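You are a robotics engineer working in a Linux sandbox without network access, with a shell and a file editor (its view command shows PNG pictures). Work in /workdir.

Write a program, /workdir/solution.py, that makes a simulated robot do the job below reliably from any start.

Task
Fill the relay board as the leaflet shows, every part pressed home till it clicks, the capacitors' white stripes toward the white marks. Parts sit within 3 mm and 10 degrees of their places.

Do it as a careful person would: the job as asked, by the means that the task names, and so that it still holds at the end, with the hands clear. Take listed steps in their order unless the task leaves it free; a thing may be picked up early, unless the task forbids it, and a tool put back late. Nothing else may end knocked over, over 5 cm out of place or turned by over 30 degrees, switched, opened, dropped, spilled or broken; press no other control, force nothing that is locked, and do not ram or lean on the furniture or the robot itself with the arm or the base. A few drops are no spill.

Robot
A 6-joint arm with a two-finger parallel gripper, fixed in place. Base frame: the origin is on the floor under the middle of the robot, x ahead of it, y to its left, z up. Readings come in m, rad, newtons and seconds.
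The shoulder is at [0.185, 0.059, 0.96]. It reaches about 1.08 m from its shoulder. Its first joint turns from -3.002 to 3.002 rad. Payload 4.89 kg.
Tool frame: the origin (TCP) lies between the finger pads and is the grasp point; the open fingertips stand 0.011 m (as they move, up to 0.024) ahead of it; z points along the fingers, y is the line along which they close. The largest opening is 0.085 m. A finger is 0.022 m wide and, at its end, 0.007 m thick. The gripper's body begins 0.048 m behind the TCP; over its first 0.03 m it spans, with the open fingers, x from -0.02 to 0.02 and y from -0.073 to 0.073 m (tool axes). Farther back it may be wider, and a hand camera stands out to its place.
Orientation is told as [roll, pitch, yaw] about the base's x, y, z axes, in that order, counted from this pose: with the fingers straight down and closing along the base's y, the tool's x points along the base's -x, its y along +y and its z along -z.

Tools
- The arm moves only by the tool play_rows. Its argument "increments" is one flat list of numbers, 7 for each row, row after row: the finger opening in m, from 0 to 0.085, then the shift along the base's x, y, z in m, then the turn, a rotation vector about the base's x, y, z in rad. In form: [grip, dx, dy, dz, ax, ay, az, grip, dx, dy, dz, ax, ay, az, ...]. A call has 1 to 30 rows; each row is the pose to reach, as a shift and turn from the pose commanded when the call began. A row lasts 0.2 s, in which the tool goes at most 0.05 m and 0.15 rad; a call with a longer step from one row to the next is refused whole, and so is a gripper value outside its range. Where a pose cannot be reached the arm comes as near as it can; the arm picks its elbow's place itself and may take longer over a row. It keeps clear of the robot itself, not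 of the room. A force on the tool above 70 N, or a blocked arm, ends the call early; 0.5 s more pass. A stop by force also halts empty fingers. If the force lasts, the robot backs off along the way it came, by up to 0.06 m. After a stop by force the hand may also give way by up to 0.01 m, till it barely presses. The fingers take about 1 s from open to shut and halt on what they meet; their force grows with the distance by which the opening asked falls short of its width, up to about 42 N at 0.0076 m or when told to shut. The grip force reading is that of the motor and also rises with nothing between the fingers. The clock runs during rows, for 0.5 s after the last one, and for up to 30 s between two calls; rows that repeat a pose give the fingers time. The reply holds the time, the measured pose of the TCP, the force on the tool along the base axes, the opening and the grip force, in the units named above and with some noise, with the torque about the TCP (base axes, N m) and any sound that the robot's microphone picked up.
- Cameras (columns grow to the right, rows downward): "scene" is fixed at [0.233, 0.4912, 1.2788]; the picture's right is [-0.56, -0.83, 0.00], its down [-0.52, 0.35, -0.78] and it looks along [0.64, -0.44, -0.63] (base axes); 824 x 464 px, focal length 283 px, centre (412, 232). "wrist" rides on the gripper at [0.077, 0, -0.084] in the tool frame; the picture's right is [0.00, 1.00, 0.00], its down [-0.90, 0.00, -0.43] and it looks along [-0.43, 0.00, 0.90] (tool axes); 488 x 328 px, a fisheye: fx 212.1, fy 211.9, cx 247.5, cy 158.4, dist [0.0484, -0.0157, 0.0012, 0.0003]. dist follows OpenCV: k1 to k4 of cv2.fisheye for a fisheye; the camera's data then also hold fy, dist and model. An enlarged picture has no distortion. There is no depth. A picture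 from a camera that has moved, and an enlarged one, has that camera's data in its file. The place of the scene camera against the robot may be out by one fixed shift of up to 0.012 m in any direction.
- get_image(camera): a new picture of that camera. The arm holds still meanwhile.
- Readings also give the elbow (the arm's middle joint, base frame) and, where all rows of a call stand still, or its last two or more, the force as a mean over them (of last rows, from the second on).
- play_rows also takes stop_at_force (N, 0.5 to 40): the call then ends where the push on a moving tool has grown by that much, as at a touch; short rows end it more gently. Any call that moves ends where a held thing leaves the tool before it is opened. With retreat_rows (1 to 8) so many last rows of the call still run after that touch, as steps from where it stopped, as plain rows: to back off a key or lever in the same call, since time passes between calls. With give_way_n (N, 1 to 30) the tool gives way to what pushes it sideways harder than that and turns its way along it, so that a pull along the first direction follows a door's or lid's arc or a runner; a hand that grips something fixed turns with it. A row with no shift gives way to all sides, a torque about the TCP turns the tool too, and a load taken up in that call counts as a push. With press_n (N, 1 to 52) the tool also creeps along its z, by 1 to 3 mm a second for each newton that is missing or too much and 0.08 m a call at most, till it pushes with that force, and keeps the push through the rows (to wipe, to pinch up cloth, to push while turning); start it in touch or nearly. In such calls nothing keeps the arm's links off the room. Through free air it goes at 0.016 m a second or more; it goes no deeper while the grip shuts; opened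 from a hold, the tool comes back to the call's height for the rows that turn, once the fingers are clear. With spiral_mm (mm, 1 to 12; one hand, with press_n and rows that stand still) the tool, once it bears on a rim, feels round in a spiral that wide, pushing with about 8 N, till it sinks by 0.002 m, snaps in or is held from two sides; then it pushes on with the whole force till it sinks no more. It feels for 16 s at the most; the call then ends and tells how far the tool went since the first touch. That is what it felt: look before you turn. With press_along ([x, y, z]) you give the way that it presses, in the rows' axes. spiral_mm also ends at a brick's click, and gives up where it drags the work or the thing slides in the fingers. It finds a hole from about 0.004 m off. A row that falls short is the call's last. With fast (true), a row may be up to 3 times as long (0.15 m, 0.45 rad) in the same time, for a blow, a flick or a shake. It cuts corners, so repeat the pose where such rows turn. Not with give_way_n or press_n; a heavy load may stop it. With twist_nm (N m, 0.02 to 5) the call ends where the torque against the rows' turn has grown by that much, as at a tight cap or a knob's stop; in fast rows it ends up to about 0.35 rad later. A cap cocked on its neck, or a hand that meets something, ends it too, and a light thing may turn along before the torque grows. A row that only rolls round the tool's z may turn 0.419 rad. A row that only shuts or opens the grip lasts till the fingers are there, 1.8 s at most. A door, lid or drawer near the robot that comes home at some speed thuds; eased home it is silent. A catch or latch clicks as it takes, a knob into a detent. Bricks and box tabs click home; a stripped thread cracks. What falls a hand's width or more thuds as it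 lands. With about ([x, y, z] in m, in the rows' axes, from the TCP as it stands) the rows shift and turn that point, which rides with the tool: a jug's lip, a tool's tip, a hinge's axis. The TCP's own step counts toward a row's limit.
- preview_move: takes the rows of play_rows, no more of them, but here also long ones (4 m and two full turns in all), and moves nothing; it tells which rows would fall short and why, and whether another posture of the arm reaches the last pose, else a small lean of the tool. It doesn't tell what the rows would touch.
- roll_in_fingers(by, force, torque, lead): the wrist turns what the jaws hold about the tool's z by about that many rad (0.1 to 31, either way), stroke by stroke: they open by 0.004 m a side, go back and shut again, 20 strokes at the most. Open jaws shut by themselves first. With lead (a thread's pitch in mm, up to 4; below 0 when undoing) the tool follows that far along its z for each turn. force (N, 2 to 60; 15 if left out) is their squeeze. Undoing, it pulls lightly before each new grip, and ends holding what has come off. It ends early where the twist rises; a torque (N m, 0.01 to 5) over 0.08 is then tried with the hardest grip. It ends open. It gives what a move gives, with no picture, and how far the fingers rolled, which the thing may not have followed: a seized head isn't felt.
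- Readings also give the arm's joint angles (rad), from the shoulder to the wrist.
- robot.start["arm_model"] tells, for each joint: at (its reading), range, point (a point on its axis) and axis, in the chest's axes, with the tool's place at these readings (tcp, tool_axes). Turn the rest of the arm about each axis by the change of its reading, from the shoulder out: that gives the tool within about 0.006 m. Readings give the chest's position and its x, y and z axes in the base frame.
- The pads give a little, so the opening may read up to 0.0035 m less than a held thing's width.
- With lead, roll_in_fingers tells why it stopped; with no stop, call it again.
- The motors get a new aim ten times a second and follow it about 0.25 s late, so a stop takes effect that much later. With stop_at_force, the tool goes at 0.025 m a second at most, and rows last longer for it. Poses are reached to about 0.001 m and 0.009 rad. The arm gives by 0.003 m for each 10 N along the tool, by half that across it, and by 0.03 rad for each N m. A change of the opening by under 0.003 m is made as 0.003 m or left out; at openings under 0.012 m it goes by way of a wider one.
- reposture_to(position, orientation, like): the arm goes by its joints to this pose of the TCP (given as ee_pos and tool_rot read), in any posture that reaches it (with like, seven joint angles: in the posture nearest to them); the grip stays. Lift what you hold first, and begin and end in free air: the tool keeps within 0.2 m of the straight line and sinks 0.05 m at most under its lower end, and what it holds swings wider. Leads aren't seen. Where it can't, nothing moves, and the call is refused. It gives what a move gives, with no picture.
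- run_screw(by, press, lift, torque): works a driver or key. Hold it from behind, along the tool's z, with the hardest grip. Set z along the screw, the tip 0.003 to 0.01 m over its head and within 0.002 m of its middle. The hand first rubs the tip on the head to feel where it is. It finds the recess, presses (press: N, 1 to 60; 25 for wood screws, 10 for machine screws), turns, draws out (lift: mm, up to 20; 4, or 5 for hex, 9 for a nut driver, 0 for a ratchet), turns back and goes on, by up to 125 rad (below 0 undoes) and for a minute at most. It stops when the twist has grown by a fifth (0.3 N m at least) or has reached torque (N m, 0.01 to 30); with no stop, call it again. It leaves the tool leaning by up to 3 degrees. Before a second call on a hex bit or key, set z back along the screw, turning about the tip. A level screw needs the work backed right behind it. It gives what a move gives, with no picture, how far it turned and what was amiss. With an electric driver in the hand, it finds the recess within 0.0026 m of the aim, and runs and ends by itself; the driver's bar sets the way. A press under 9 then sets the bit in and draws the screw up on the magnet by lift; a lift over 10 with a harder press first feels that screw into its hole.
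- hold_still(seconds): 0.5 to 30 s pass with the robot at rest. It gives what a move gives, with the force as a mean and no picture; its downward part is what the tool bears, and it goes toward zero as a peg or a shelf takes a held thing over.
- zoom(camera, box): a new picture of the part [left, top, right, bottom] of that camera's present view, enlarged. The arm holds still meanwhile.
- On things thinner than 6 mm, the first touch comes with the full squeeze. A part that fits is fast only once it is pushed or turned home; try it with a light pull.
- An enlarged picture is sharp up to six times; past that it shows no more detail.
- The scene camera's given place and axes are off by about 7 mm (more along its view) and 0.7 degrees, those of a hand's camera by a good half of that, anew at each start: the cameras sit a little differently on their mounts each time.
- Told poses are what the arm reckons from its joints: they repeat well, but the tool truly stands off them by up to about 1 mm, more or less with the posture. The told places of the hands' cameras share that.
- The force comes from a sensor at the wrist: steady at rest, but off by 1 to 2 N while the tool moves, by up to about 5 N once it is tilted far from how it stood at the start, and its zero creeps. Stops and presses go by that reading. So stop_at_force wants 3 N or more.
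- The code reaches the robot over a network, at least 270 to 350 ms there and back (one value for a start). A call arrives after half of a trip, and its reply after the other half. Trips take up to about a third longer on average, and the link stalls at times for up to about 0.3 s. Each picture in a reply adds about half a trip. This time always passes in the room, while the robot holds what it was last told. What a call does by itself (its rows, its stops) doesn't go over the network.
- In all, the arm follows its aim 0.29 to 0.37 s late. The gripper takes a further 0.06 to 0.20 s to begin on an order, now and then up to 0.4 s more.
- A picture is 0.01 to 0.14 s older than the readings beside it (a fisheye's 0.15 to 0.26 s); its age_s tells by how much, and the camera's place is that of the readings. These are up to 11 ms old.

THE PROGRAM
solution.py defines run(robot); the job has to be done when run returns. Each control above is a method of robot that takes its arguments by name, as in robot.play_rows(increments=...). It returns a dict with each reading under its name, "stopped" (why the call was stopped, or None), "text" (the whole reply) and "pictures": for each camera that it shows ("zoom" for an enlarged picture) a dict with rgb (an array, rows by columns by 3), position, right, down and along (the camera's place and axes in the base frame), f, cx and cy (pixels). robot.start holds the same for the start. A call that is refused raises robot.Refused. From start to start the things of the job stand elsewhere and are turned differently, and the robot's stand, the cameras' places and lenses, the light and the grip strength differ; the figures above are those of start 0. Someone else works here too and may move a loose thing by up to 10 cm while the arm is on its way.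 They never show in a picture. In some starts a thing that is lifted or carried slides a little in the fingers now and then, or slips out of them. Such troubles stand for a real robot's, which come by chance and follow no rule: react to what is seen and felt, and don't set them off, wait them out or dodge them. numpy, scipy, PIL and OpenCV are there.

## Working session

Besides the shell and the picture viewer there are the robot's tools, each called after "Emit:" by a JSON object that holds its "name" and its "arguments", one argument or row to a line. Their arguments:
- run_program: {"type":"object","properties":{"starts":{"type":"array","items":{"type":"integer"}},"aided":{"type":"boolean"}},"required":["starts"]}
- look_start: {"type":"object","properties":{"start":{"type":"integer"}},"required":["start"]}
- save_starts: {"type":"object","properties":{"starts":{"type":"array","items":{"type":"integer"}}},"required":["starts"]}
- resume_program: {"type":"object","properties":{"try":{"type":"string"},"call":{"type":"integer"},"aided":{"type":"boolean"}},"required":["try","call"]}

Start 0 reads:
t: 0.0
ee_pos: [0.3829, -0.3713, 1.0095]
tool_rot: [0.0, 0.0, 0.0]
wrist_force: [0.0, 0.0, 0.0]
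wrist_torque: [0.0, 0.0, 0.0]
gripper_width: 0.0853
finger_force: 0.1
joint angles: [-1.131, 0.012, 0.0, 1.906, 1.918, 1.571, -1.131]
elbow: [0.068, -0.001, 1.3853]
chest position: [-0.0, -0.0, 0.9599]
chest axes: [[1.0, 0.0, 0.0], [0.0, 1.0, 0.0], [0.0, 0.0, 1.0]]
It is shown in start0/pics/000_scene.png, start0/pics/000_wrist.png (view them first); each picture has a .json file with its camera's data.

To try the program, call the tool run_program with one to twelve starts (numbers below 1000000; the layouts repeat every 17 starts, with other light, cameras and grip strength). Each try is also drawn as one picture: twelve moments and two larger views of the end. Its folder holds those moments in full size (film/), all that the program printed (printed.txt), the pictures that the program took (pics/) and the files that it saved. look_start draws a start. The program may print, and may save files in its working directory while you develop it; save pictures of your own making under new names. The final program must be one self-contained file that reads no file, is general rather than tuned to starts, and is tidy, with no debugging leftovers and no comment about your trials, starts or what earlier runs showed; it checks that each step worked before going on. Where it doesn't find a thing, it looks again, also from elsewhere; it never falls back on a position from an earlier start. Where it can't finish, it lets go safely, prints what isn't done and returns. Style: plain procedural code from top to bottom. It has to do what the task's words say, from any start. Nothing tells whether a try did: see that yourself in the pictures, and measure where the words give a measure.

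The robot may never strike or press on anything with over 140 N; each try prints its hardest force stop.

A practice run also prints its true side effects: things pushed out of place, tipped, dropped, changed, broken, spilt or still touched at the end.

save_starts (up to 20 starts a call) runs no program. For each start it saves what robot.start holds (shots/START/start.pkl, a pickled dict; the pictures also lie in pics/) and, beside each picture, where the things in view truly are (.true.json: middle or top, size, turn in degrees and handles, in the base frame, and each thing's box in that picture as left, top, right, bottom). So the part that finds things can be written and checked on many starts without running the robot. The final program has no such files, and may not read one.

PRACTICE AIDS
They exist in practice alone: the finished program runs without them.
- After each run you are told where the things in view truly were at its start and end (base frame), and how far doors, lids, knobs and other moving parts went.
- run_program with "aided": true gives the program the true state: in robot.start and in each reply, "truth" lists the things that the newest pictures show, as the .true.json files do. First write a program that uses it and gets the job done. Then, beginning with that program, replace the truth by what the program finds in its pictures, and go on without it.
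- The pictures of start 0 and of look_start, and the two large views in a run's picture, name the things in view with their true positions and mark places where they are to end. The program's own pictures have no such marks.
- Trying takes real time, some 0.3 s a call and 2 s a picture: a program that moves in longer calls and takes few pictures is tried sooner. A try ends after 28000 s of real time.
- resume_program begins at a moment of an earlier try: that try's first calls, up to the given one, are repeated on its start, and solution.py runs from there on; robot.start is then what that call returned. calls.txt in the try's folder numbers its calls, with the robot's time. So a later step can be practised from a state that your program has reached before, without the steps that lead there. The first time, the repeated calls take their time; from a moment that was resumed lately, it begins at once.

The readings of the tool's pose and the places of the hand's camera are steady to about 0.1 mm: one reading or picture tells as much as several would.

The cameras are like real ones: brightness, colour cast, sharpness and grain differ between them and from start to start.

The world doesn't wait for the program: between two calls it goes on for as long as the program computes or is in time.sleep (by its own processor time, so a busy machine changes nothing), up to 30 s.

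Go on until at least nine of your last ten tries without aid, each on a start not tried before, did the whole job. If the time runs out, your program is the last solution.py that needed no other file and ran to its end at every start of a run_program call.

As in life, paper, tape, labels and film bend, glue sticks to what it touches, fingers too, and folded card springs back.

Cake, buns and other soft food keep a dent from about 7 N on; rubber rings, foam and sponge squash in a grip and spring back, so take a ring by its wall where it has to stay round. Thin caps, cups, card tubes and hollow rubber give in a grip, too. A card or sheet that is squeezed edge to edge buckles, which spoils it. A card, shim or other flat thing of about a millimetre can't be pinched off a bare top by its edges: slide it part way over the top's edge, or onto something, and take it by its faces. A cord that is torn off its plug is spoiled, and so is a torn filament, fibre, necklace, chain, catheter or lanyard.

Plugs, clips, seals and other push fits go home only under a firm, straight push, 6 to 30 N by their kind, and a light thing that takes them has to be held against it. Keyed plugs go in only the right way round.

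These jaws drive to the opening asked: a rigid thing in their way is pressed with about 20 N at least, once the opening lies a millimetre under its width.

```bash
cd /workdir; ls -laR . | head -50; cat start0/pics/*.json
```

```text
.:
total 16
drwxr-xr-x  4 agent agent 4096 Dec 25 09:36 .
drwxr-xr-x 22 root  root  4096 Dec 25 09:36 ..
drwxr-xr-x  2 agent agent 4096 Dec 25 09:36 pics
drwxr-xr-x  3 agent agent 4096 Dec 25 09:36 start0

./pics:
total 8
drwxr-xr-x 2 agent agent 4096 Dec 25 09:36 .
drwxr-xr-x 4 agent agent 4096 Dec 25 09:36 ..

./start0:
total 12
drwxr-xr-x 3 agent agent 4096 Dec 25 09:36 .
drwxr-xr-x 4 agent agent 4096 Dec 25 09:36 ..
drwxr-xr-x 2 agent agent 4096 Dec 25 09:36 pics

./start0/pics:
total 744
drwxr-xr-x 2 agent agent   4096 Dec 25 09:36 .
drwxr-xr-x 3 agent agent   4096 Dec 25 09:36 ..
-rw-r--r-- 1 agent agent    198 Jan  1  1970 000_scene.json
-rw-r--r-- 1 agent agent 504746 Jan  1  1970 000_scene.png
-rw-r--r-- 1 agent agent    274 Jan  1  1970 000_wrist.json
-rw-r--r-- 1 agent agent 234577 Jan  1  1970 000_wrist.png
{"position": [0.233, 0.4912, 1.2788], "right": [-0.5626, -0.8267, 0.0], "down": [-0.5195, 0.3535, -0.7779], "along": [0.6431, -0.4377, -0.6283], "f": 282.8, "cx": 412.0, "cy": 232.0, "age_s": 0.046}{"position": [0.3063, -0.3722, 1.0946], "right": [-0.0004, 1.0, -0.0009], "down": [0.9024, 0.0008, 0.4309], "along": [0.4309, -0.0007, -0.9024], "f": 212.1, "cx": 247.5, "cy": 158.4, "fy": 211.9, "dist": [0.0484, -0.0157, 0.0012, 0.0003], "model": "fisheye", "age_s": 0.202}
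```

View /workdir/start0/pics/000_scene.png

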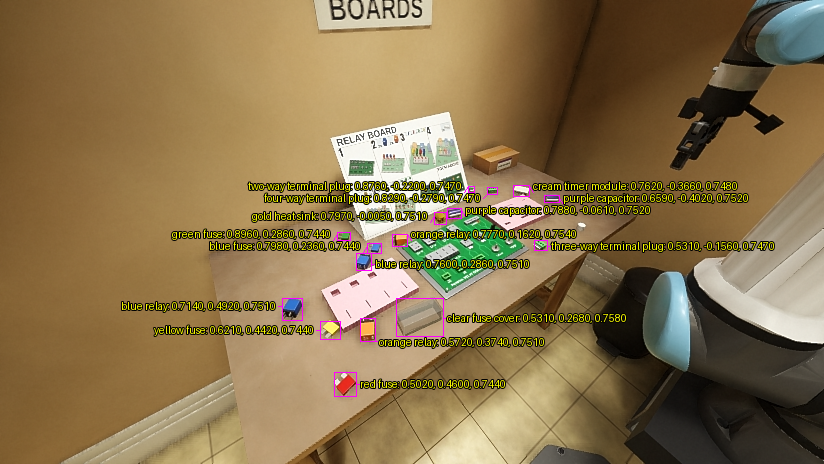

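View /workdir/start0/pics/000_wrist.png

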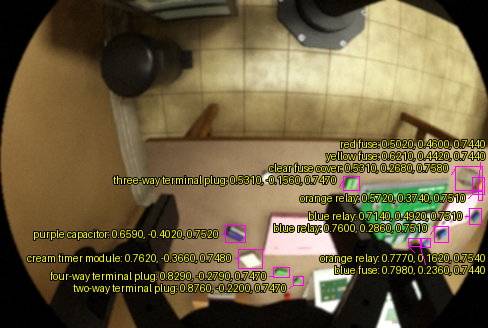

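Emit:
{"name": "save_starts", "arguments": {
  "starts": [0,1,2,3,4,5,6,7,8,9,10,11,12,13,14,15,16]
}}

```text
shots/0: start.pkl, pics/000_scene.true.json, pics/000_wrist.true.json
shots/1: start.pkl, pics/000_scene.true.json, pics/000_wrist.true.json
shots/2: start.pkl, pics/000_scene.true.json, pics/000_wrist.true.json
shots/3: start.pkl, pics/000_scene.true.json, pics/000_wrist.true.json
shots/4: start.pkl, pics/000_scene.true.json, pics/000_wrist.true.json
shots/5: start.pkl, pics/000_scene.true.json, pics/000_wrist.true.json
shots/6: start.pkl, pics/000_scene.true.json, pics/000_wrist.true.json
shots/7: start.pkl, pics/000_scene.true.json, pics/000_wrist.true.json
shots/8: start.pkl, pics/000_scene.true.json, pics/000_wrist.true.json
shots/9: start.pkl, pics/000_scene.true.json, pics/000_wrist.true.json
shots/10: start.pkl, pics/000_scene.true.json, pics/000_wrist.true.json
shots/11: start.pkl, pics/000_scene.true.json, pics/000_wrist.true.json
shots/12: start.pkl, pics/000_scene.true.json, pics/000_wrist.true.json
shots/13: start.pkl, pics/000_scene.true.json, pics/000_wrist.true.json
shots/14: start.pkl, pics/000_scene.true.json, pics/000_wrist.true.json
shots/15: start.pkl, pics/000_scene.true.json, pics/000_wrist.true.json
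shots/16: start.pkl, pics/000_scene.true.json, pics/000_wrist.true.json
```

```bash
cd /workdir; nproc; free -g; python3 -c "import cv2,scipy,numpy,sys;print(cv2.__version__,scipy.__version__,numpy.__version__,sys.version)"; pip list 2>/dev/null
```

```text
2
               total        used        free      shared  buff/cache   available
Mem:               3           0           3           0           0           3
Swap:              0           0           0
4.12.0 1.16.1 2.3.5 3.13.15 (main, Aug  5 2026, 12:25:43) [GCC 15.3.0]
```

```bash
cd /workdir; ls shots/0 shots/0/pics; cat shots/0/pics/000_scene.true.json; python3 -c "
import pickle
d=pickle.load(open('shots/0/start.pkl','rb'))
for k,v in d.items():
    if k!='pictures': print(k,v)
for k,v in d['pictures'].items():
    print(k,{a:(b if a!='rgb' else b.shape) for a,b in v.items()})
"
```

```text
shots/0:
pics
start.pkl

shots/0/pics:
000_scene.json
000_scene.png
000_scene.true.json
000_wrist.json
000_wrist.png
000_wrist.true.json
{"time_s": 0.0, "things": [{"name": "orange relay", "centre": [0.572, 0.374, 0.751], "size": [0.022, 0.028, 0.043], "yaw": 124.0, "tilt": 90, "foot_top_z": [0.74, 0.762], "box": [360, 318, 375, 341]}, {"name": "blue relay", "centre": [0.76, 0.286, 0.751], "size": [0.022, 0.028, 0.043], "yaw": 132.0, "tilt": 90, "foot_top_z": [0.74, 0.762], "box": [356, 253, 371, 270]}, {"name": "blue relay", "centre": [0.714, 0.492, 0.751], "size": [0.022, 0.028, 0.043], "yaw": -43.0, "tilt": 90, "foot_top_z": [0.74, 0.762], "box": [282, 298, 302, 320]}, {"name": "orange relay", "centre": [0.777, 0.162, 0.754], "size": [0.022, 0.028, 0.043], "yaw": 0.0, "tilt": 85, "foot_top_z": [0.739, 0.768], "box": [392, 234, 407, 246]}, {"name": "cream timer module", "centre": [0.762, -0.366, 0.748], "size": [0.05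, 0.016, 0.046], "yaw": -153.0, "tilt": 90, "foot_top_z": [0.74, 0.756], "box": [513, 185, 529, 196]}, {"name": "yellow fuse", "centre": [0.621, 0.442, 0.744], "size": [0.009, 0.029, 0.033], "yaw": 110.0, "tilt": 90, "foot_top_z": [0.74, 0.749], "box": [320, 321, 340, 339]}, {"name": "green fuse", "centre": [0.896, 0.286, 0.744], "size": [0.009, 0.029, 0.033], "yaw": 54.0, "tilt": 90, "foot_top_z": [0.74, 0.749], "box": [337, 232, 350, 240]}, {"name": "red fuse", "centre": [0.502, 0.46, 0.744], "size": [0.009, 0.029, 0.033], "yaw": 15.0, "tilt": 90, "foot_top_z": [0.74, 0.749], "box": [334, 372, 356, 396]}, {"name": "blue fuse", "centre": [0.798, 0.236, 0.744], "size": [0.009, 0.029, 0.033], "yaw": 46.0, "tilt": 90, "foot_top_z": [0.74, 0.749], "box": [367, 243, 381, 253]}, {"name": "clear fuse cover", "centre": [0.531, 0.268, 0.758], "size": [0.095, 0.041, 0.037], "yaw": -98.0, "tilt": 0, "foot_top_z": [0.74, 0.777], "box": [396, 298, 443, 336]}, {"name": "purple capacitor", "centre": [0.659, -0.402, 0.752], "size": [0.025, 0.025, 0.046], "yaw": -127.0, "tilt": 90, "foot_top_z": [0.74, 0.765], "box": [544, 195, 559, 202]}, {"name": "purple capacitor", "centre": [0.788, -0.061, 0.752], "size": [0.025, 0.025, 0.046], "yaw": -105.0, "tilt": 90, "foot_top_z": [0.74, 0.765], "box": [447, 208, 461, 218]}, {"name": "two-way terminal plug", "centre": [0.876, -0.22, 0.747], "size": [0.017, 0.015, 0.027], "yaw": 64.0, "tilt": 90, "foot_top_z": [0.74, 0.755], "box": [468, 186, 474, 192]}, {"name": "three-way terminal plug", "centre": [0.531, -0.156, 0.747], "size": [0.025, 0.015, 0.027], "yaw": -3.0, "tilt": 90, "foot_top_z": [0.74, 0.755], "box": [534, 240, 547, 250]}, {"name": "four-way terminal plug", "centre": [0.829, -0.279, 0.747], "size": [0.032, 0.015, 0.027], "yaw": -116.0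, "tilt": 90, "foot_top_z": [0.74, 0.755], "box": [487, 187, 497, 194]}, {"name": "gold heat sink", "centre": [0.797, -0.005, 0.751], "size": [0.022, 0.025, 0.03], "yaw": -4.0, "tilt": 90, "foot_top_z": [0.74, 0.762], "box": [434, 212, 446, 224]}]}stopped None
text t: 0.0
ee_pos: [0.3829, -0.3713, 1.0095]
tool_rot: [0.0, 0.0, 0.0]
wrist_force: [0.0, 0.0, 0.0]
wrist_torque: [0.0, 0.0, 0.0]
gripper_width: 0.0853
finger_force: 0.1
joint angles: [-1.131, 0.012, 0.0, 1.906, 1.918, 1.571, -1.131]
elbow: [0.068, -0.001, 1.3853]
chest position: [-0.0, -0.0, 0.9599]
chest axes: [[1.0, 0.0, 0.0], [0.0, 1.0, 0.0], [0.0, 0.0, 1.0]]
t 0.0
ee_pos [0.3829, -0.3713, 1.0095]
tool_rot [0.0, 0.0, 0.0]
wrist_force [0.0, 0.0, 0.0]
wrist_torque [0.0, 0.0, 0.0]
gripper_width 0.0853
finger_force 0.1
joint angles [-1.131, 0.012, 0.0, 1.906, 1.918, 1.571, -1.131]
elbow [0.068, -0.001, 1.3853]
chest position [-0.0, -0.0, 0.9599]
chest axes [[1.0, 0.0, 0.0], [0.0, 1.0, 0.0], [0.0, 0.0, 1.0]]
arm_model {'at': [-1.13062, 0.01134, 0.0, 1.90642, 1.91812, 1.5708, -1.13045], 'range': [[-2.96706, 2.96706], [-1.65806, 1.95477], [0.0, 0.0], [0.03491, 2.86234], [-1.15192, 4.76475], [-2.96706, 2.96706], [-3.05433, 3.05433]], 'point': [[0.06, 0.0, 0.0], [0.1848, 0.0588, 0.0], [0.1848, 0.0588, 0.0], [0.0684, -0.0014, 0.425], [0.2255, -0.3349, 0.2917], [0.3403, -0.2808, 0.2917], [0.383, -0.3713, 0.1917]], 'axis': [[0.0, 0.0, 1.0], [0.9047, 0.426, 0.0], [0.0, 0.0, 0.0], [0.9047, 0.426, 0.0], [-0.9047, -0.426, 0.0], [-0.426, 0.9047, -0.0003], [0.0001, -0.0003, -1.0]], 'slides': [False, False, False, False, False, False, False], 'tcp': [0.383, -0.3714, 0.0497], 'tool_axes': [[-1.0, 0.0002, -0.0001], [0.0002, 1.0, -0.0003], [0.0001, -0.0003, -1.0]]}
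scene {'position': array([0.233 , 0.4912, 1.2788]), 'right': array([-0.5626, -0.8267,  0.    ]), 'down': array([-0.5195,  0.3535, -0.7779]), 'along': array([ 0.6431, -0.4377, -0.6283]), 'f': 282.8, 'cx': 412.0, 'cy': 232.0, 'age_s': 0.046, 'rgb': (464, 824, 3)}
wrist {'position': array([ 0.3063, -0.3722,  1.0946]), 'right': array([-4.e-04,  1.e+00, -9.e-04]), 'down': array([9.024e-01, 8.000e-04, 4.309e-01]), 'along': array([ 4.309e-01, -7.000e-04, -9.024e-01]), 'f': 212.1, 'cx': 247.5, 'cy': 158.4, 'fy': 211.9, 'dist': array([ 0.0484, -0.0157,  0.0012,  0.0003]), 'model': 'fisheye', 'age_s': 0.202, 'rgb': (328, 488, 3)}
```

```bash
cd /workdir; mkdir -p v; python3 -c "
import cv2,numpy as np
ims=[]
for s in range(4):
    im=cv2.imread(f'shots/{s}/pics/000_scene.png')
    ims.append(im)
cv2.imwrite('v/a.png',np.vstack([np.hstack(ims[:2]),np.hstack(ims[2:])]))
im=ims[0][100:410,260:600]
cv2.imwrite('v/b.png',cv2.resize(im,None,fx=4,fy=4,interpolation=cv2.INTER_CUBIC))
"
python3 - <<'E'
import json
for s in range(17):
    d=json.load(open(f'/workdir/shots/{s}/pics/000_scene.true.json'))
    print(s,len(d['things']),[t['name'] for t in d['things']])
E
```

```text
0 16 ['orange relay', 'blue relay', 'blue relay', 'orange relay', 'cream timer module', 'yellow fuse', 'green fuse', 'red fuse', 'blue fuse', 'clear fuse cover', 'purple capacitor', 'purple capacitor', 'two-way terminal plug', 'three-way terminal plug', 'four-way terminal plug', 'gold heat sink']
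1 16 ['orange relay', 'blue relay', 'blue relay', 'orange relay', 'cream timer module', 'yellow fuse', 'green fuse', 'red fuse', 'blue fuse', 'clear fuse cover', 'purple capacitor', 'purple capacitor', 'two-way terminal plug', 'three-way terminal plug', 'four-way terminal plug', 'gold heat sink']
2 16 ['orange relay', 'blue relay', 'blue relay', 'orange relay', 'cream timer module', 'yellow fuse', 'green fuse', 'red fuse', 'blue fuse', 'clear fuse cover', 'purple capacitor', 'purple capacitor', 'two-way terminal plug', 'three-way terminal plug', 'four-way terminal plug', 'gold heat sink']
3 16 ['orange relay', 'blue relay', 'blue relay', 'orange relay', 'cream timer module', 'yellow fuse', 'green fuse', 'red fuse', 'blue fuse', 'clear fuse cover', 'purple capacitor', 'purple capacitor', 'two-way terminal plug', 'three-way terminal plug', 'four-way terminal plug', 'gold heat sink']
4 16 ['orange relay', 'blue relay', 'blue relay', 'orange relay', 'cream timer module', 'yellow fuse', 'green fuse', 'red fuse', 'blue fuse', 'clear fuse cover', 'purple capacitor', 'purple capacitor', 'two-way terminal plug', 'three-way terminal plug', 'four-way terminal plug', 'gold heat sink']
5 16 ['orange relay', 'blue relay', 'blue relay', 'orange relay', 'cream timer module', 'yellow fuse', 'green fuse', 'red fuse', 'blue fuse', 'clear fuse cover', 'purple capacitor', 'purple capacitor', 'two-way terminal plug', 'three-way terminal plug', 'four-way terminal plug', 'gold heat sink']
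6 16 ['orange relay', 'blue relay', 'blue relay', 'orange relay', 'cream timer module', 'yellow fuse', 'green fuse', 'red fuse', 'blue fuse', 'purple capacitor', 'purple capacitor', 'two-way terminal plug', 'three-way terminal plug', 'four-way terminal plug', 'gold heat sink', 'small red knob']
7 16 ['orange relay', 'blue relay', 'blue relay', 'orange relay', 'cream timer module', 'yellow fuse', 'green fuse', 'red fuse', 'blue fuse', 'clear fuse cover', 'purple capacitor', 'purple capacitor', 'two-way terminal plug', 'three-way terminal plug', 'four-way terminal plug', 'gold heat sink']
8 16 ['orange relay', 'blue relay', 'blue relay', 'orange relay', 'cream timer module', 'yellow fuse', 'green fuse', 'red fuse', 'blue fuse', 'clear fuse cover', 'purple capacitor', 'purple capacitor', 'two-way terminal plug', 'three-way terminal plug', 'four-way terminal plug', 'gold heat sink']
9 16 ['orange relay', 'blue relay', 'blue relay', 'orange relay', 'cream timer module', 'yellow fuse', 'green fuse', 'red fuse', 'blue fuse', 'clear fuse cover', 'purple capacitor', 'purple capacitor', 'two-way terminal plug', 'three-way terminal plug', 'four-way terminal plug', 'gold heat sink']
10 16 ['orange relay', 'blue relay', 'blue relay', 'orange relay', 'cream timer module', 'yellow fuse', 'green fuse', 'red fuse', 'blue fuse', 'clear fuse cover', 'purple capacitor', 'purple capacitor', 'two-way terminal plug', 'three-way terminal plug', 'four-way terminal plug', 'gold heat sink']
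11 16 ['orange relay', 'blue relay', 'blue relay', 'orange relay', 'cream timer module', 'yellow fuse', 'green fuse', 'red fuse', 'blue fuse', 'clear fuse cover', 'purple capacitor', 'purple capacitor', 'two-way terminal plug', 'three-way terminal plug', 'four-way terminal plug', 'gold heat sink']
12 16 ['orange relay', 'blue relay', 'blue relay', 'orange relay', 'cream timer module', 'yellow fuse', 'green fuse', 'red fuse', 'blue fuse', 'clear fuse cover', 'purple capacitor', 'purple capacitor', 'two-way terminal plug', 'three-way terminal plug', 'four-way terminal plug', 'gold heat sink']
13 16 ['orange relay', 'blue relay', 'blue relay', 'orange relay', 'cream timer module', 'yellow fuse', 'green fuse', 'red fuse', 'blue fuse', 'clear fuse cover', 'purple capacitor', 'purple capacitor', 'two-way terminal plug', 'three-way terminal plug', 'four-way terminal plug', 'gold heat sink']
14 16 ['orange relay', 'blue relay', 'blue relay', 'orange relay', 'cream timer module', 'yellow fuse', 'green fuse', 'red fuse', 'blue fuse', 'clear fuse cover', 'purple capacitor', 'purple capacitor', 'two-way terminal plug', 'three-way terminal plug', 'four-way terminal plug', 'gold heat sink']
15 16 ['orange relay', 'blue relay', 'blue relay', 'orange relay', 'cream timer module', 'yellow fuse', 'green fuse', 'red fuse', 'blue fuse', 'clear fuse cover', 'purple capacitor', 'purple capacitor', 'two-way terminal plug', 'three-way terminal plug', 'four-way terminal plug', 'gold heat sink']
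16 16 ['orange relay', 'blue relay', 'blue relay', 'orange relay', 'cream timer module', 'yellow fuse', 'green fuse', 'red fuse', 'blue fuse', 'clear fuse cover', 'purple capacitor', 'purple capacitor', 'two-way terminal plug', 'three-way terminal plug', 'four-way terminal plug', 'gold heat sink']
```

View /workdir/v/a.png

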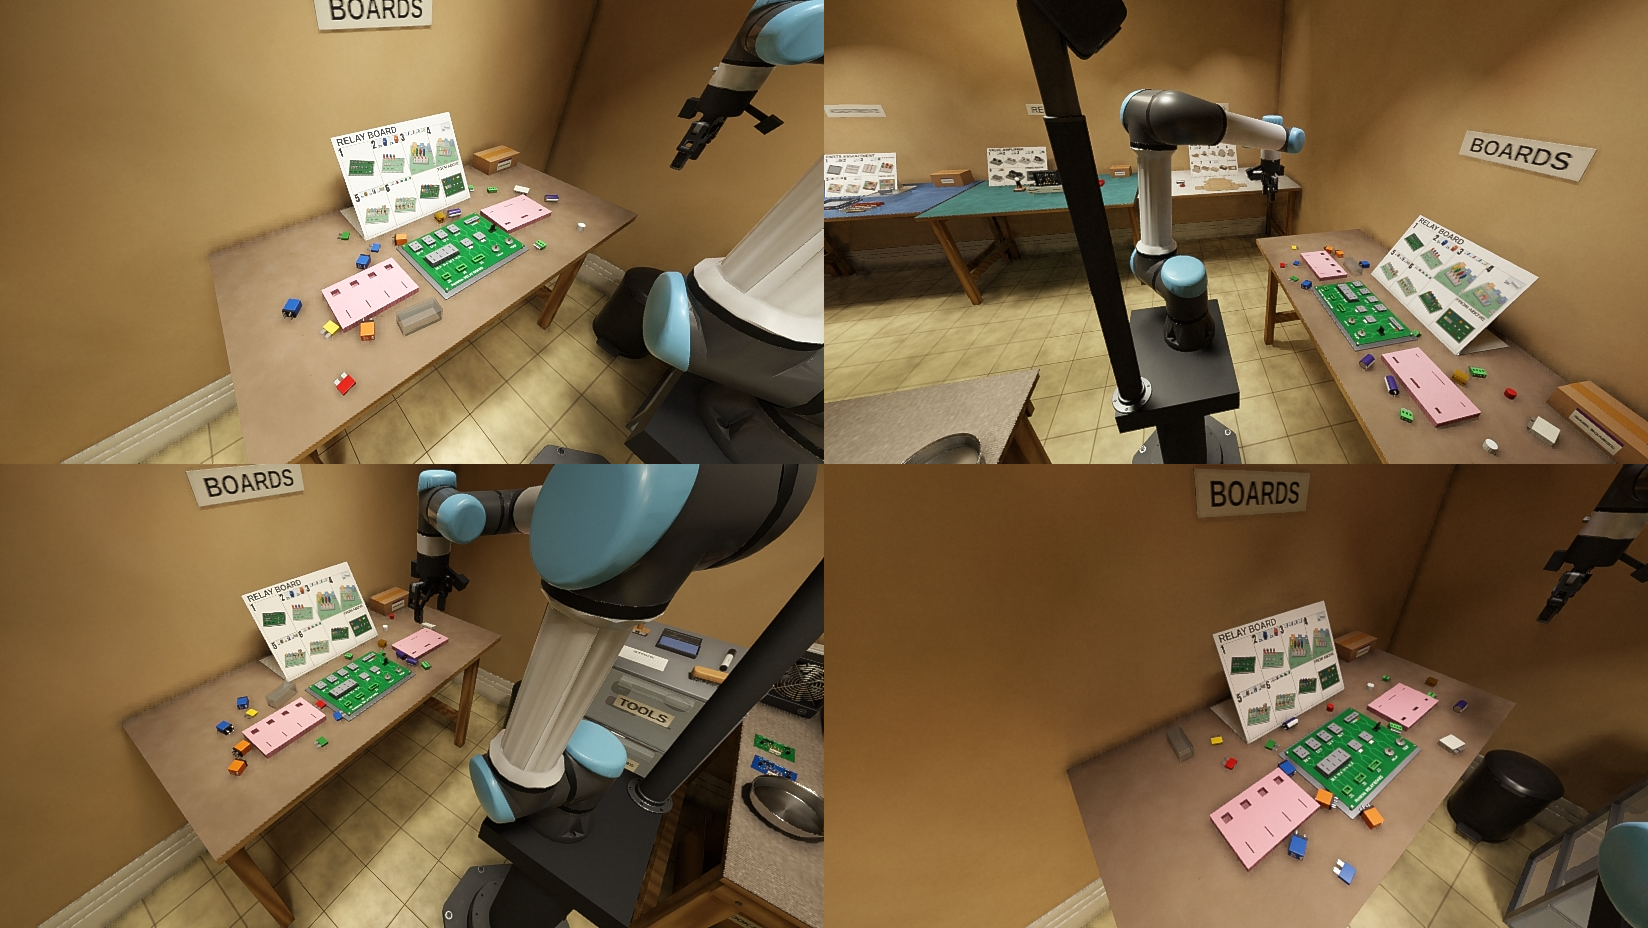

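View /workdir/v/b.png

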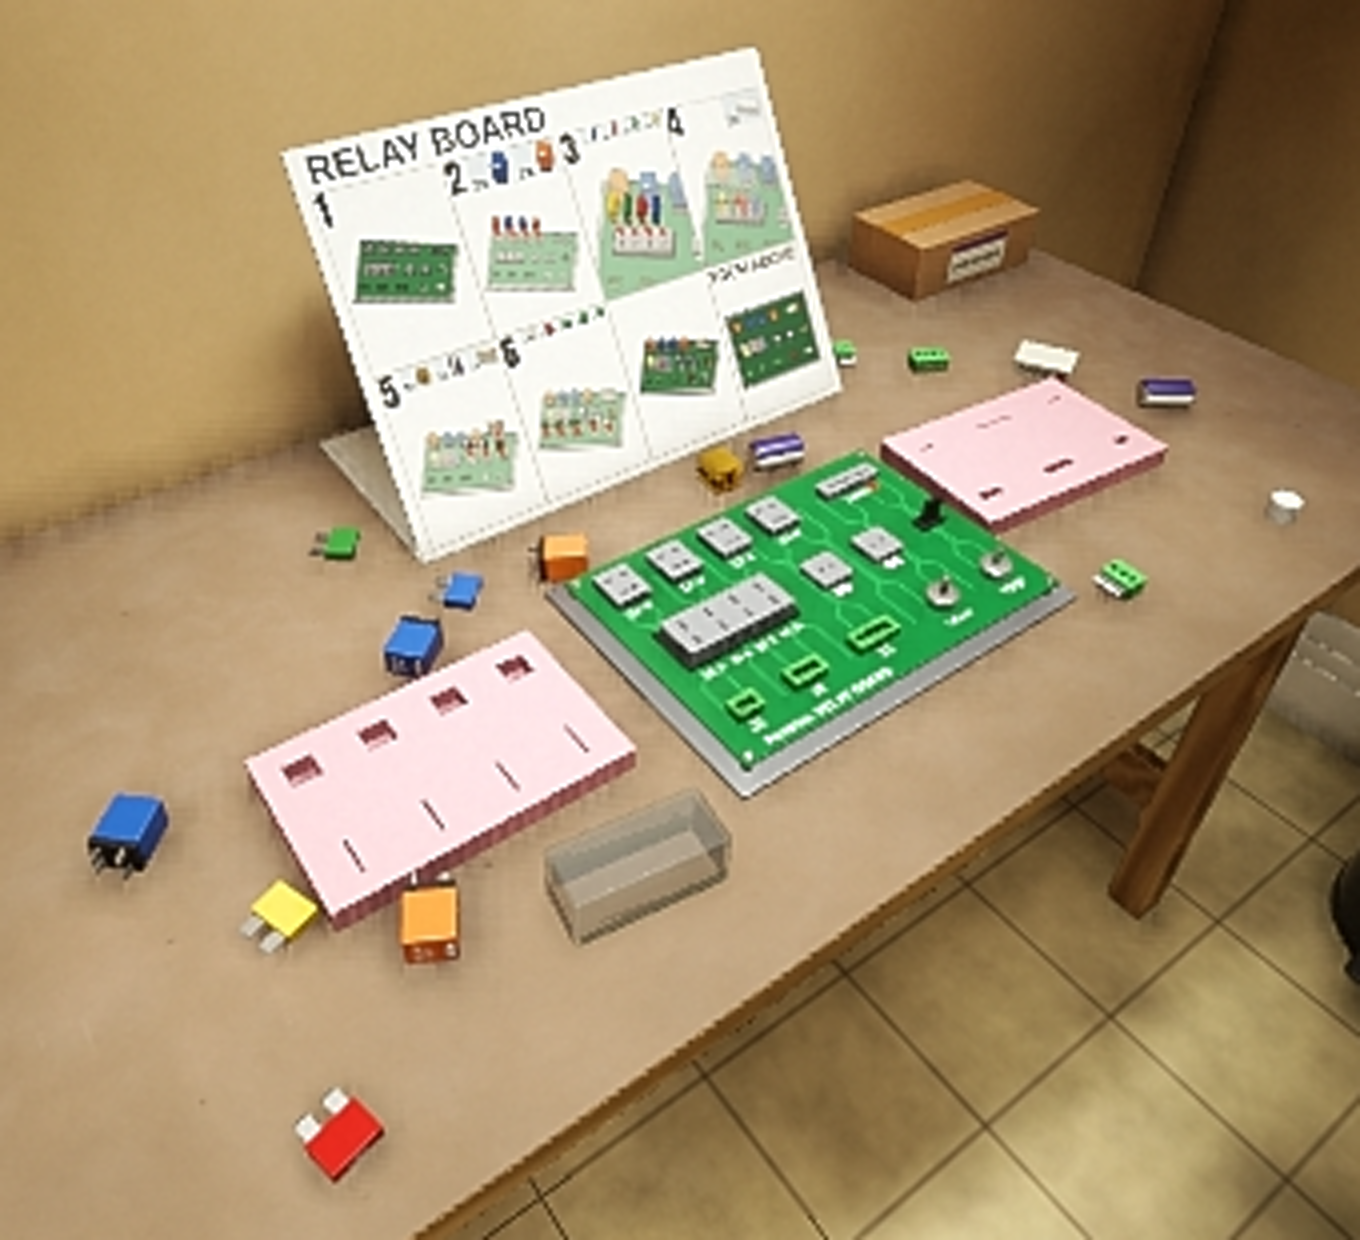

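```bash
cd /workdir; cat > solution.py <<'E'
import numpy as np, cv2, pickle
def run(robot):
    print(robot.start.keys())
    print(robot.start.get('truth'))
    k=0
    for box in [(325,105,475,240),(325,120,405,185),(395,105,475,175),(345,175,425,240),(400,160,480,225),(390,205,535,305),(400,210,470,260),(450,205,530,265),(420,245,500,300),(320,255,425,335),(475,185,560,240)]:
        r=robot.zoom(camera='scene',box=list(box))
        print(r['text'])
        p=r['pictures']['zoom']
        print({a:(b if a!='rgb' else b.shape) for a,b in p.items()})
    print(r.get('truth'))
    r=robot.zoom(camera='wrist',box=[200,190,320,300])
    p=r['pictures']['zoom']
    print({a:(b if a!='rgb' else b.shape) for a,b in p.items()})
    print(r.get('truth'))
    r=robot.zoom(camera='wrist',box=[100,50,400,300])
    p=r['pictures']['zoom']
    print({a:(b if a!='rgb' else b.shape) for a,b in p.items()})
    r=robot.zoom(camera='wrist',box=[0,0,488,328])
    p=r['pictures']['zoom']
    print({a:(b if a!='rgb' else b.shape) for a,b in p.items()})
    r=robot.play_rows(increments=[0.085,0,0,0.01,0,0,0])
    print(r['text']); print(r.keys(), r['pictures'].keys())
E
```

```text
(no output)
```

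Emit:
{"name": "run_program", "arguments": {
  "starts": [0],
  "aided": true
}}

```text
start 0: the program ran to its end; ended at 8 s after 15 calls; force stops 0; side effects: none; picture: runs/002_start0/film.png
truly, at the start (base frame, m): orange relay middle [0.572, 0.374, 0.751], turned 124.0 degrees; blue relay middle [0.76, 0.286, 0.751], turned 132.0 degrees; blue relay middle [0.714, 0.492, 0.751], turned -43.0 degrees; orange relay middle [0.777, 0.162, 0.754], turned 0.0 degrees; cream timer module middle [0.762, -0.366, 0.748], turned -153.0 degrees; yellow fuse middle [0.621, 0.442, 0.744], turned 110.0 degrees; green fuse middle [0.896, 0.286, 0.744], turned 54.0 degrees; red fuse middle [0.502, 0.46, 0.744], turned 15.0 degrees; blue fuse middle [0.798, 0.236, 0.744], turned 46.0 degrees; clear fuse cover middle [0.531, 0.268, 0.758], turned -98.0 degrees; purple capacitor middle [0.659, -0.402, 0.752], turned -127.0 degrees; purple capacitor middle [0.788, -0.061, 0.752], turned -105.0 degrees; two-way terminal plug middle [0.876, -0.22, 0.747], turned 64.0 degrees; three-way terminal plug middle [0.531, -0.156, 0.747], turned -3.0 degrees; four-way terminal plug middle [0.829, -0.279, 0.747], turned -116.0 degrees; gold heat sink middle [0.797, -0.005, 0.751], turned -4.0 degrees
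truly, at the end (base frame, m): orange relay middle [0.572, 0.374, 0.751], turned 124.0 degrees; blue relay middle [0.76, 0.286, 0.751], turned 132.0 degrees; blue relay middle [0.714, 0.492, 0.751], turned -43.0 degrees; orange relay middle [0.777, 0.162, 0.754], turned 0.0 degrees; cream timer module middle [0.762, -0.366, 0.748], turned -153.0 degrees; yellow fuse middle [0.621, 0.442, 0.744], turned 110.0 degrees; green fuse middle [0.896, 0.286, 0.744], turned 54.0 degrees; red fuse middle [0.502, 0.46, 0.744], turned 15.0 degrees; blue fuse middle [0.798, 0.236, 0.744], turned 46.0 degrees; clear fuse cover middle [0.531, 0.268, 0.758], turned -98.0 degrees; purple capacitor middle [0.659, -0.402, 0.752], turned -127.0 degrees; purple capacitor middle [0.788, -0.061, 0.752], turned -105.0 degrees; two-way terminal plug middle [0.876, -0.22, 0.747], turned 64.0 degrees; three-way terminal plug middle [0.531, -0.156, 0.747], turned -3.0 degrees; four-way terminal plug middle [0.829, -0.279, 0.747], turned -116.0 degrees; gold heat sink middle [0.797, -0.005, 0.751], turned -4.0 degrees
029, 0.033], 'yaw': 15.0, 'tilt': 90, 'foot_top_z': [0.74, 0.749]}, {'name': 'blue fuse', 'centre': [0.798, 0.236, 0.744], 'size': [0.009, 0.029, 0.033], 'yaw': 46.0, 'tilt': 90, 'foot_top_z': [0.74, 0.749]}, {'name': 'clear fuse cover', 'centre': [0.531, 0.268, 0.758], 'size': [0.095, 0.041, 0.037], 'yaw': -98.0, 'tilt': 0, 'foot_top_z': [0.74, 0.777]}, {'name': 'purple capacitor', 'centre': [0.659, -0.402, 0.752], 'size': [0.025, 0.025, 0.046], 'yaw': -127.0, 'tilt': 90, 'foot_top_z': [0.74, 0.765]}, {'name': 'purple capacitor', 'centre': [0.788, -0.061, 0.752], 'size': [0.025, 0.025, 0.046], 'yaw': -105.0, 'tilt': 90, 'foot_top_z': [0.74, 0.765]}, {'name': 'two-way terminal plug',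 'centre': [0.876, -0.22, 0.747], 'size': [0.017, 0.015, 0.027], 'yaw': 64.0, 'tilt': 90, 'foot_top_z': [0.74, 0.755]}, {'name': 'three-way terminal plug', 'centre': [0.531, -0.156, 0.747], 'size': [0.025, 0.015, 0.027], 'yaw': -3.0, 'tilt': 90, 'foot_top_z': [0.74, 0.755]}, {'name': 'four-way terminal plug', 'centre': [0.829, -0.279, 0.747], 'size': [0.032, 0.015, 0.027], 'yaw': -116.0, 'tilt': 90, 'foot_top_z': [0.74, 0.755]}, {'name': 'gold heat sink', 'centre': [0.797, -0.005, 0.751], 'size': [0.022, 0.025, 0.03], 'yaw': -4.0, 'tilt': 90, 'foot_top_z': [0.74, 0.762]}]
{'position': array([ 0.3063, -0.3722,  1.0946]), 'right': array([-4.e-04,  1.e+00, -9.e-04]), 'down': array([9.024e-01, 8.000e-04, 4.309e-01]), 'along': array([ 4.309e-01, -6.000e-04, -9.024e-01]), 'f': 243.5, 'cx': 237.9, 'cy': 209.4, 'age_s': 0.212, 'rgb': (488, 488, 3)}
{'position': array([ 0.3063, -0.3722,  1.0946]), 'right': array([-4.e-04,  1.e+00, -9.e-04]), 'down': array([9.024e-01, 8.000e-04, 4.309e-01]), 'along': array([ 4.309e-01, -6.000e-04, -9.024e-01]), 'f': 113.8, 'cx': 243.8, 'cy': 243.8, 'age_s': 0.197, 'rgb': (488, 488, 3)}
t: 7.3
ee_pos: [0.383, -0.3714, 1.0201]
tool_rot: [0.0, 0.0, 0.0]
wrist_force: [0.8, 0.1, -0.9]
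wrist_torque: [0.0, 0.11, -0.01]
gripper_width: 0.0853
finger_force: 0.1
joint angles: [-1.131, 0.003, 0.0, 1.887, 1.89, 1.571, -1.131]
elbow: [0.0669, 0.002, 1.3852]
joints allow a turn about the tool's z of: [4.189, -1.92]
chest position: [-0.0, -0.0, 0.9599]
chest axes: [[1.0, 0.0, 0.0], [0.0, 1.0, 0.0], [0.0, 0.0, 1.0]]
dict_keys(['stopped', 'text', 't', 'ee_pos', 'tool_rot', 'wrist_force', 'wrist_torque', 'gripper_width', 'finger_force', 'joint angles', 'elbow', "joints allow a turn about the tool's z of", 'chest position', 'chest axes', 'truth', 'pictures']) dict_keys([])
```

```bash
cd /workdir; ls -R runs/002_start0; cat runs/002_start0/calls.txt; cut -c1-400 runs/002_start0/printed.txt | head -40; cat runs/002_start0/pics/001*.json | cut -c1-600
```

```text
runs/002_start0:
calls.txt
film
film.png
pics
printed.txt
solution.py

runs/002_start0/film:
00_0s.png
01_0s.png
02_0s.png
03_5s.png
04_5s.png
05_5s.png
06_5s.png
07_5s.png
08_5s.png
09_8s.png
10_8s.png
11_8s.png

runs/002_start0/pics:
000_scene.json
000_scene.png
000_wrist.json
000_wrist.png
001_zoom.json
001_zoom.png
002_zoom.json
002_zoom.png
003_zoom.json
003_zoom.png
004_zoom.json
004_zoom.png
005_zoom.json
005_zoom.png
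006_zoom.json
006_zoom.png
007_zoom.json
007_zoom.png
008_zoom.json
008_zoom.png
009_zoom.json
009_zoom.png
010_zoom.json
010_zoom.png
011_zoom.json
011_zoom.png
012_zoom.json
012_zoom.png
014_zoom.json
014_zoom.png
015_zoom.json
015_zoom.png
1 0.2 s zoom
2 0.7 s zoom
3 1.1 s zoom
4 1.6 s zoom
5 2.0 s zoom
6 2.5 s zoom
7 3.0 s zoom
8 3.4 s zoom
9 3.8 s zoom
10 4.3 s zoom
11 4.7 s zoom
12 5.2 s zoom
13 5.6 s zoom
14 6.0 s zoom
15 7.3 s play_rows
dict_keys(['stopped', 'text', 't', 'ee_pos', 'tool_rot', 'wrist_force', 'wrist_torque', 'gripper_width', 'finger_force', 'joint angles', 'elbow', 'chest position', 'chest axes', 'truth', 'pictures', 'arm_model'])
[{'name': 'orange relay', 'centre': [0.572, 0.374, 0.751], 'size': [0.022, 0.028, 0.043], 'yaw': 124.0, 'tilt': 90, 'foot_top_z': [0.74, 0.762]}, {'name': 'blue relay', 'centre': [0.76, 0.286, 0.751], 'size': [0.022, 0.028, 0.043], 'yaw': 132.0, 'tilt': 90, 'foot_top_z': [0.74, 0.762]}, {'name': 'blue relay', 'centre': [0.714, 0.492, 0.751], 'size': [0.022, 0.028, 0.043], 'yaw': -43.0, 'tilt': 90,
3.44 times; it has an f, cx and cy of its own
{'position': array([0.233 , 0.4912, 1.2788]), 'right': array([-0.5626, -0.8267,  0.    ]), 'down': array([-0.5195,  0.3535, -0.7779]), 'along': array([ 0.6431, -0.4377, -0.6283]), 'f': 971.9, 'cx': 453.2, 'cy': 436.5, 'age_s': 0.037, 'rgb': (464, 824, 3)}
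7.14 times; it has an f, cx and cy of its own
{'position': array([0.233 , 0.4912, 1.2788]), 'right': array([-0.5626, -0.8267,  0.    ]), 'down': array([-0.5195,  0.3535, -0.7779]), 'along': array([ 0.6431, -0.4377, -0.6283]), 'f': 2018.6, 'cx': 747.5, 'cy': 799.5, 'age_s': 0.028, 'rgb': (464, 824, 3)}
6.63 times; it has an f, cx and cy of its own
{'position': array([0.233 , 0.4912, 1.2788]), 'right': array([-0.5626, -0.8267,  0.    ]), 'down': array([-0.5195,  0.3535, -0.7779]), 'along': array([ 0.6431, -0.4377, -0.6283]), 'f': 1874.4, 'cx': 259.5, 'cy': 841.8, 'age_s': 0.033, 'rgb': (464, 824, 3)}
7.14 times; it has an f, cx and cy of its own
{'position': array([0.233 , 0.4912, 1.2788]), 'right': array([-0.5626, -0.8267,  0.    ]), 'down': array([-0.5195,  0.3535, -0.7779]), 'along': array([ 0.6431, -0.4377, -0.6283]), 'f': 2018.6, 'cx': 604.7, 'cy': 406.9, 'age_s': 0.018, 'rgb': (464, 824, 3)}
7.14 times; it has an f, cx and cy of its own
{'position': array([0.233 , 0.4912, 1.2788]), 'right': array([-0.5626, -0.8267,  0.    ]), 'down': array([-0.5195,  0.3535, -0.7779]), 'along': array([ 0.6431, -0.4377, -0.6283]), 'f': 2018.6, 'cx': 212.1, 'cy': 514.0, 'age_s': 0.036, 'rgb': (464, 824, 3)}
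4.64 times; it has an f, cx and cy of its own
{'position': array([0.233 , 0.4912, 1.2788]), 'right': array([-0.5626, -0.8267,  0.    ]), 'down': array([-0.5195,  0.3535, -0.7779]), 'along': array([ 0.6431, -0.4377, -0.6283]), 'f': 1312.1, 'cx': 177.7, 'cy': 125.3, 'age_s': 0.031, 'rgb': (464, 824, 3)}
9.28 times; it has an f, cx and cy of its own
{'position': array([0.233 , 0.4912, 1.2788]), 'right': array([-0.5626, -0.8267,  0.    ]), 'down': array([-0.5195,  0.3535, -0.7779]), 'along': array([ 0.6431, -0.4377, -0.6283]), 'f': 2624.2, 'cx': 198.6, 'cy': 204.2, 'age_s': 0.04, 'rgb': (464, 824, 3)}
7.73 times; it has an f, cx and cy of its own
{'position': array([0.233 , 0.4912, 1.2788]), 'right': array([-0.5626, -0.8267,  0.    ]), 'down': array([-0.5195,  0.3535, -0.7779]), 'along': array([ 0.6431, -0.4377, -0.6283]), 'f': 2186.8, 'cx': -191.2, 'cy': 208.8, 'age_s': 0.048, 'rgb': (464, 824, 3)}
8.44 times; it has an f, cx and cy of its own
{'position': array([0.233 , 0.4912, 1.2788]), 'right': array([-0.5626, -0.8267,  0.    ]), 'down': array([-0.5195,  0.3535, -0.7779]), 'along': array([ 0.6431, -0.4377, -0.6283]), 'f': 2385.6, 'cx': 7.1, 'cy': -109.7, 'age_s': 0.046, 'rgb': (464, 824, 3)}
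5.80 times; it has an f, cx and cy of its own
{'position': array([0.233 , 0.4912, 1.2788]), 'right': array([-0.5626, -0.8267,  0.    ]), 'down': array([-0.5195,  0.3535, -0.7779]), 'along': array([ 0.6431, -0.4377, -0.6283]), 'f': 1640.1, 'cx': 641.1, 'cy': -133.4, 'age_s': 0.031, 'rgb': (464, 824, 3)}
8.44 times; it has an f, cx and cy of its own
{'position': array([0.233 , 0.4912, 1.2788]), 'right': array([-0.5626, -0.8267,  0.    ]), 'down': array([-0.5195,  0.3535, -0.7779]), 'along': array([ 0.6431, -0.4377, -0.6283]), 'f': 2385.6, 'cx': -478.0, 'cy': 396.5, 'age_s': 0.029, 'rgb': (464, 824, 3)}
[{'name': 'orange relay', 'centre': [0.572, 0.374, 0.751], 'size': [0.022, 0.028, 0.043], 'yaw': 124.0, 'tilt': 90, 'foot_top_z': [0.74, 0.762]}, {'name': 'blue relay', 'centre': [0.76, 0.286, 0.751], 'size': [0.022, 0.028, 0.043], 'yaw': 132.0, 'tilt': 90, 'foot_top_z': [0.74, 0.762]}, {'name': 'blue relay', 'centre': [0.714, 0.492, 0.751], 'size': [0.022, 0.028, 0.043], 'yaw': -43.0, 'tilt': 90,
{'position': array([ 0.3063, -0.3722,  1.0946]), 'right': array([-5.e-04,  1.e+00, -9.e-04]), 'down': array([9.024e-01, 8.000e-04, 4.309e-01]), 'along': array([ 4.309e-01, -6.000e-04, -9.024e-01]), 'f': 724.0, 'cx': 190.1, 'cy': -101.7, 'age_s': 0.204, 'rgb': (488, 488, 3)}
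[{'name': 'orange relay', 'centre': [0.572, 0.374, 0.751], 'size': [0.022, 0.028, 0.043], 'yaw': 124.0, 'tilt': 90, 'foot_top_z': [0.74, 0.762]}, {'name': 'blue relay', 'centre': [0.76, 0.286, 0.751], 'size': [0.022, 0.028, 0.043], 'yaw': 132.0, 'tilt': 90, 'foot_top_z': [0.74, 0.762]}, {'name': 'blue relay', 'centre': [0.714, 0.492, 0.751], 'size': [0.022, 0.028, 0.043], 'yaw': -43.0, 'tilt': 90,
{'position': array([ 0.3063, -0.3722,  1.0946]), 'right': array([-4.e-04,  1.e+00, -9.e-04]), 'down': array([9.024e-01, 8.000e-04, 4.309e-01]), 'along': array([ 4.309e-01, -6.000e-04, -9.024e-01]), 'f': 243.5, 'cx': 237.9, 'cy': 209.4, 'age_s': 0.212, 'rgb': (488, 488, 3)}
{'position': array([ 0.3063, -0.3722,  1.0946]), 'right': array([-4.e-04,  1.e+00, -9.e-04]), 'down': array([9.024e-01, 8.000e-04, 4.309e-01]), 'along': array([ 4.309e-01, -6.000e-04, -9.024e-01]), 'f': 113.8, 'cx': 243.8, 'cy': 243.8, 'age_s': 0.197, 'rgb': (488, 488, 3)}
t: 7.3
ee_pos: [0.383, -0.3714, 1.0201]
tool_rot: [0.0, 0.0, 0.0]
wrist_force: [0.8, 0.1, -0.9]
wrist_torque: [0.0, 0.11, -0.01]
gripper_width: 0.0853
finger_force: 0.1
joint angles: [-1.131, 0.003, 0.0, 1.887, 1.89, 1.571, -1.131]
elbow: [0.0669, 0.002, 1.3852]
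joints allow a turn about the tool's z of: [4.189, -1.92]
chest position: [-0.0, -0.0, 0.9599]
{"position": [0.233, 0.4912, 1.2788], "right": [-0.5626, -0.8267, 0.0], "down": [-0.5195, 0.3535, -0.7779], "along": [0.6431, -0.4377, -0.6283], "f": 971.9, "cx": 453.2, "cy": 436.5, "age_s": 0.037}
```

```bash
cd /workdir; python3 -c "
import cv2,numpy as np
ims=[cv2.imread(f'runs/002_start0/pics/{s:03d}_zoom.png') for s in range(2,12)]
cv2.imwrite('v/a.png',np.vstack([np.hstack(ims[:2]),np.hstack(ims[2:4])]))
cv2.imwrite('v/b.png',np.vstack([np.hstack(ims[4:6]),np.hstack(ims[6:8]),np.hstack(ims[8:10])]))
"
```

```text
(no output)
```

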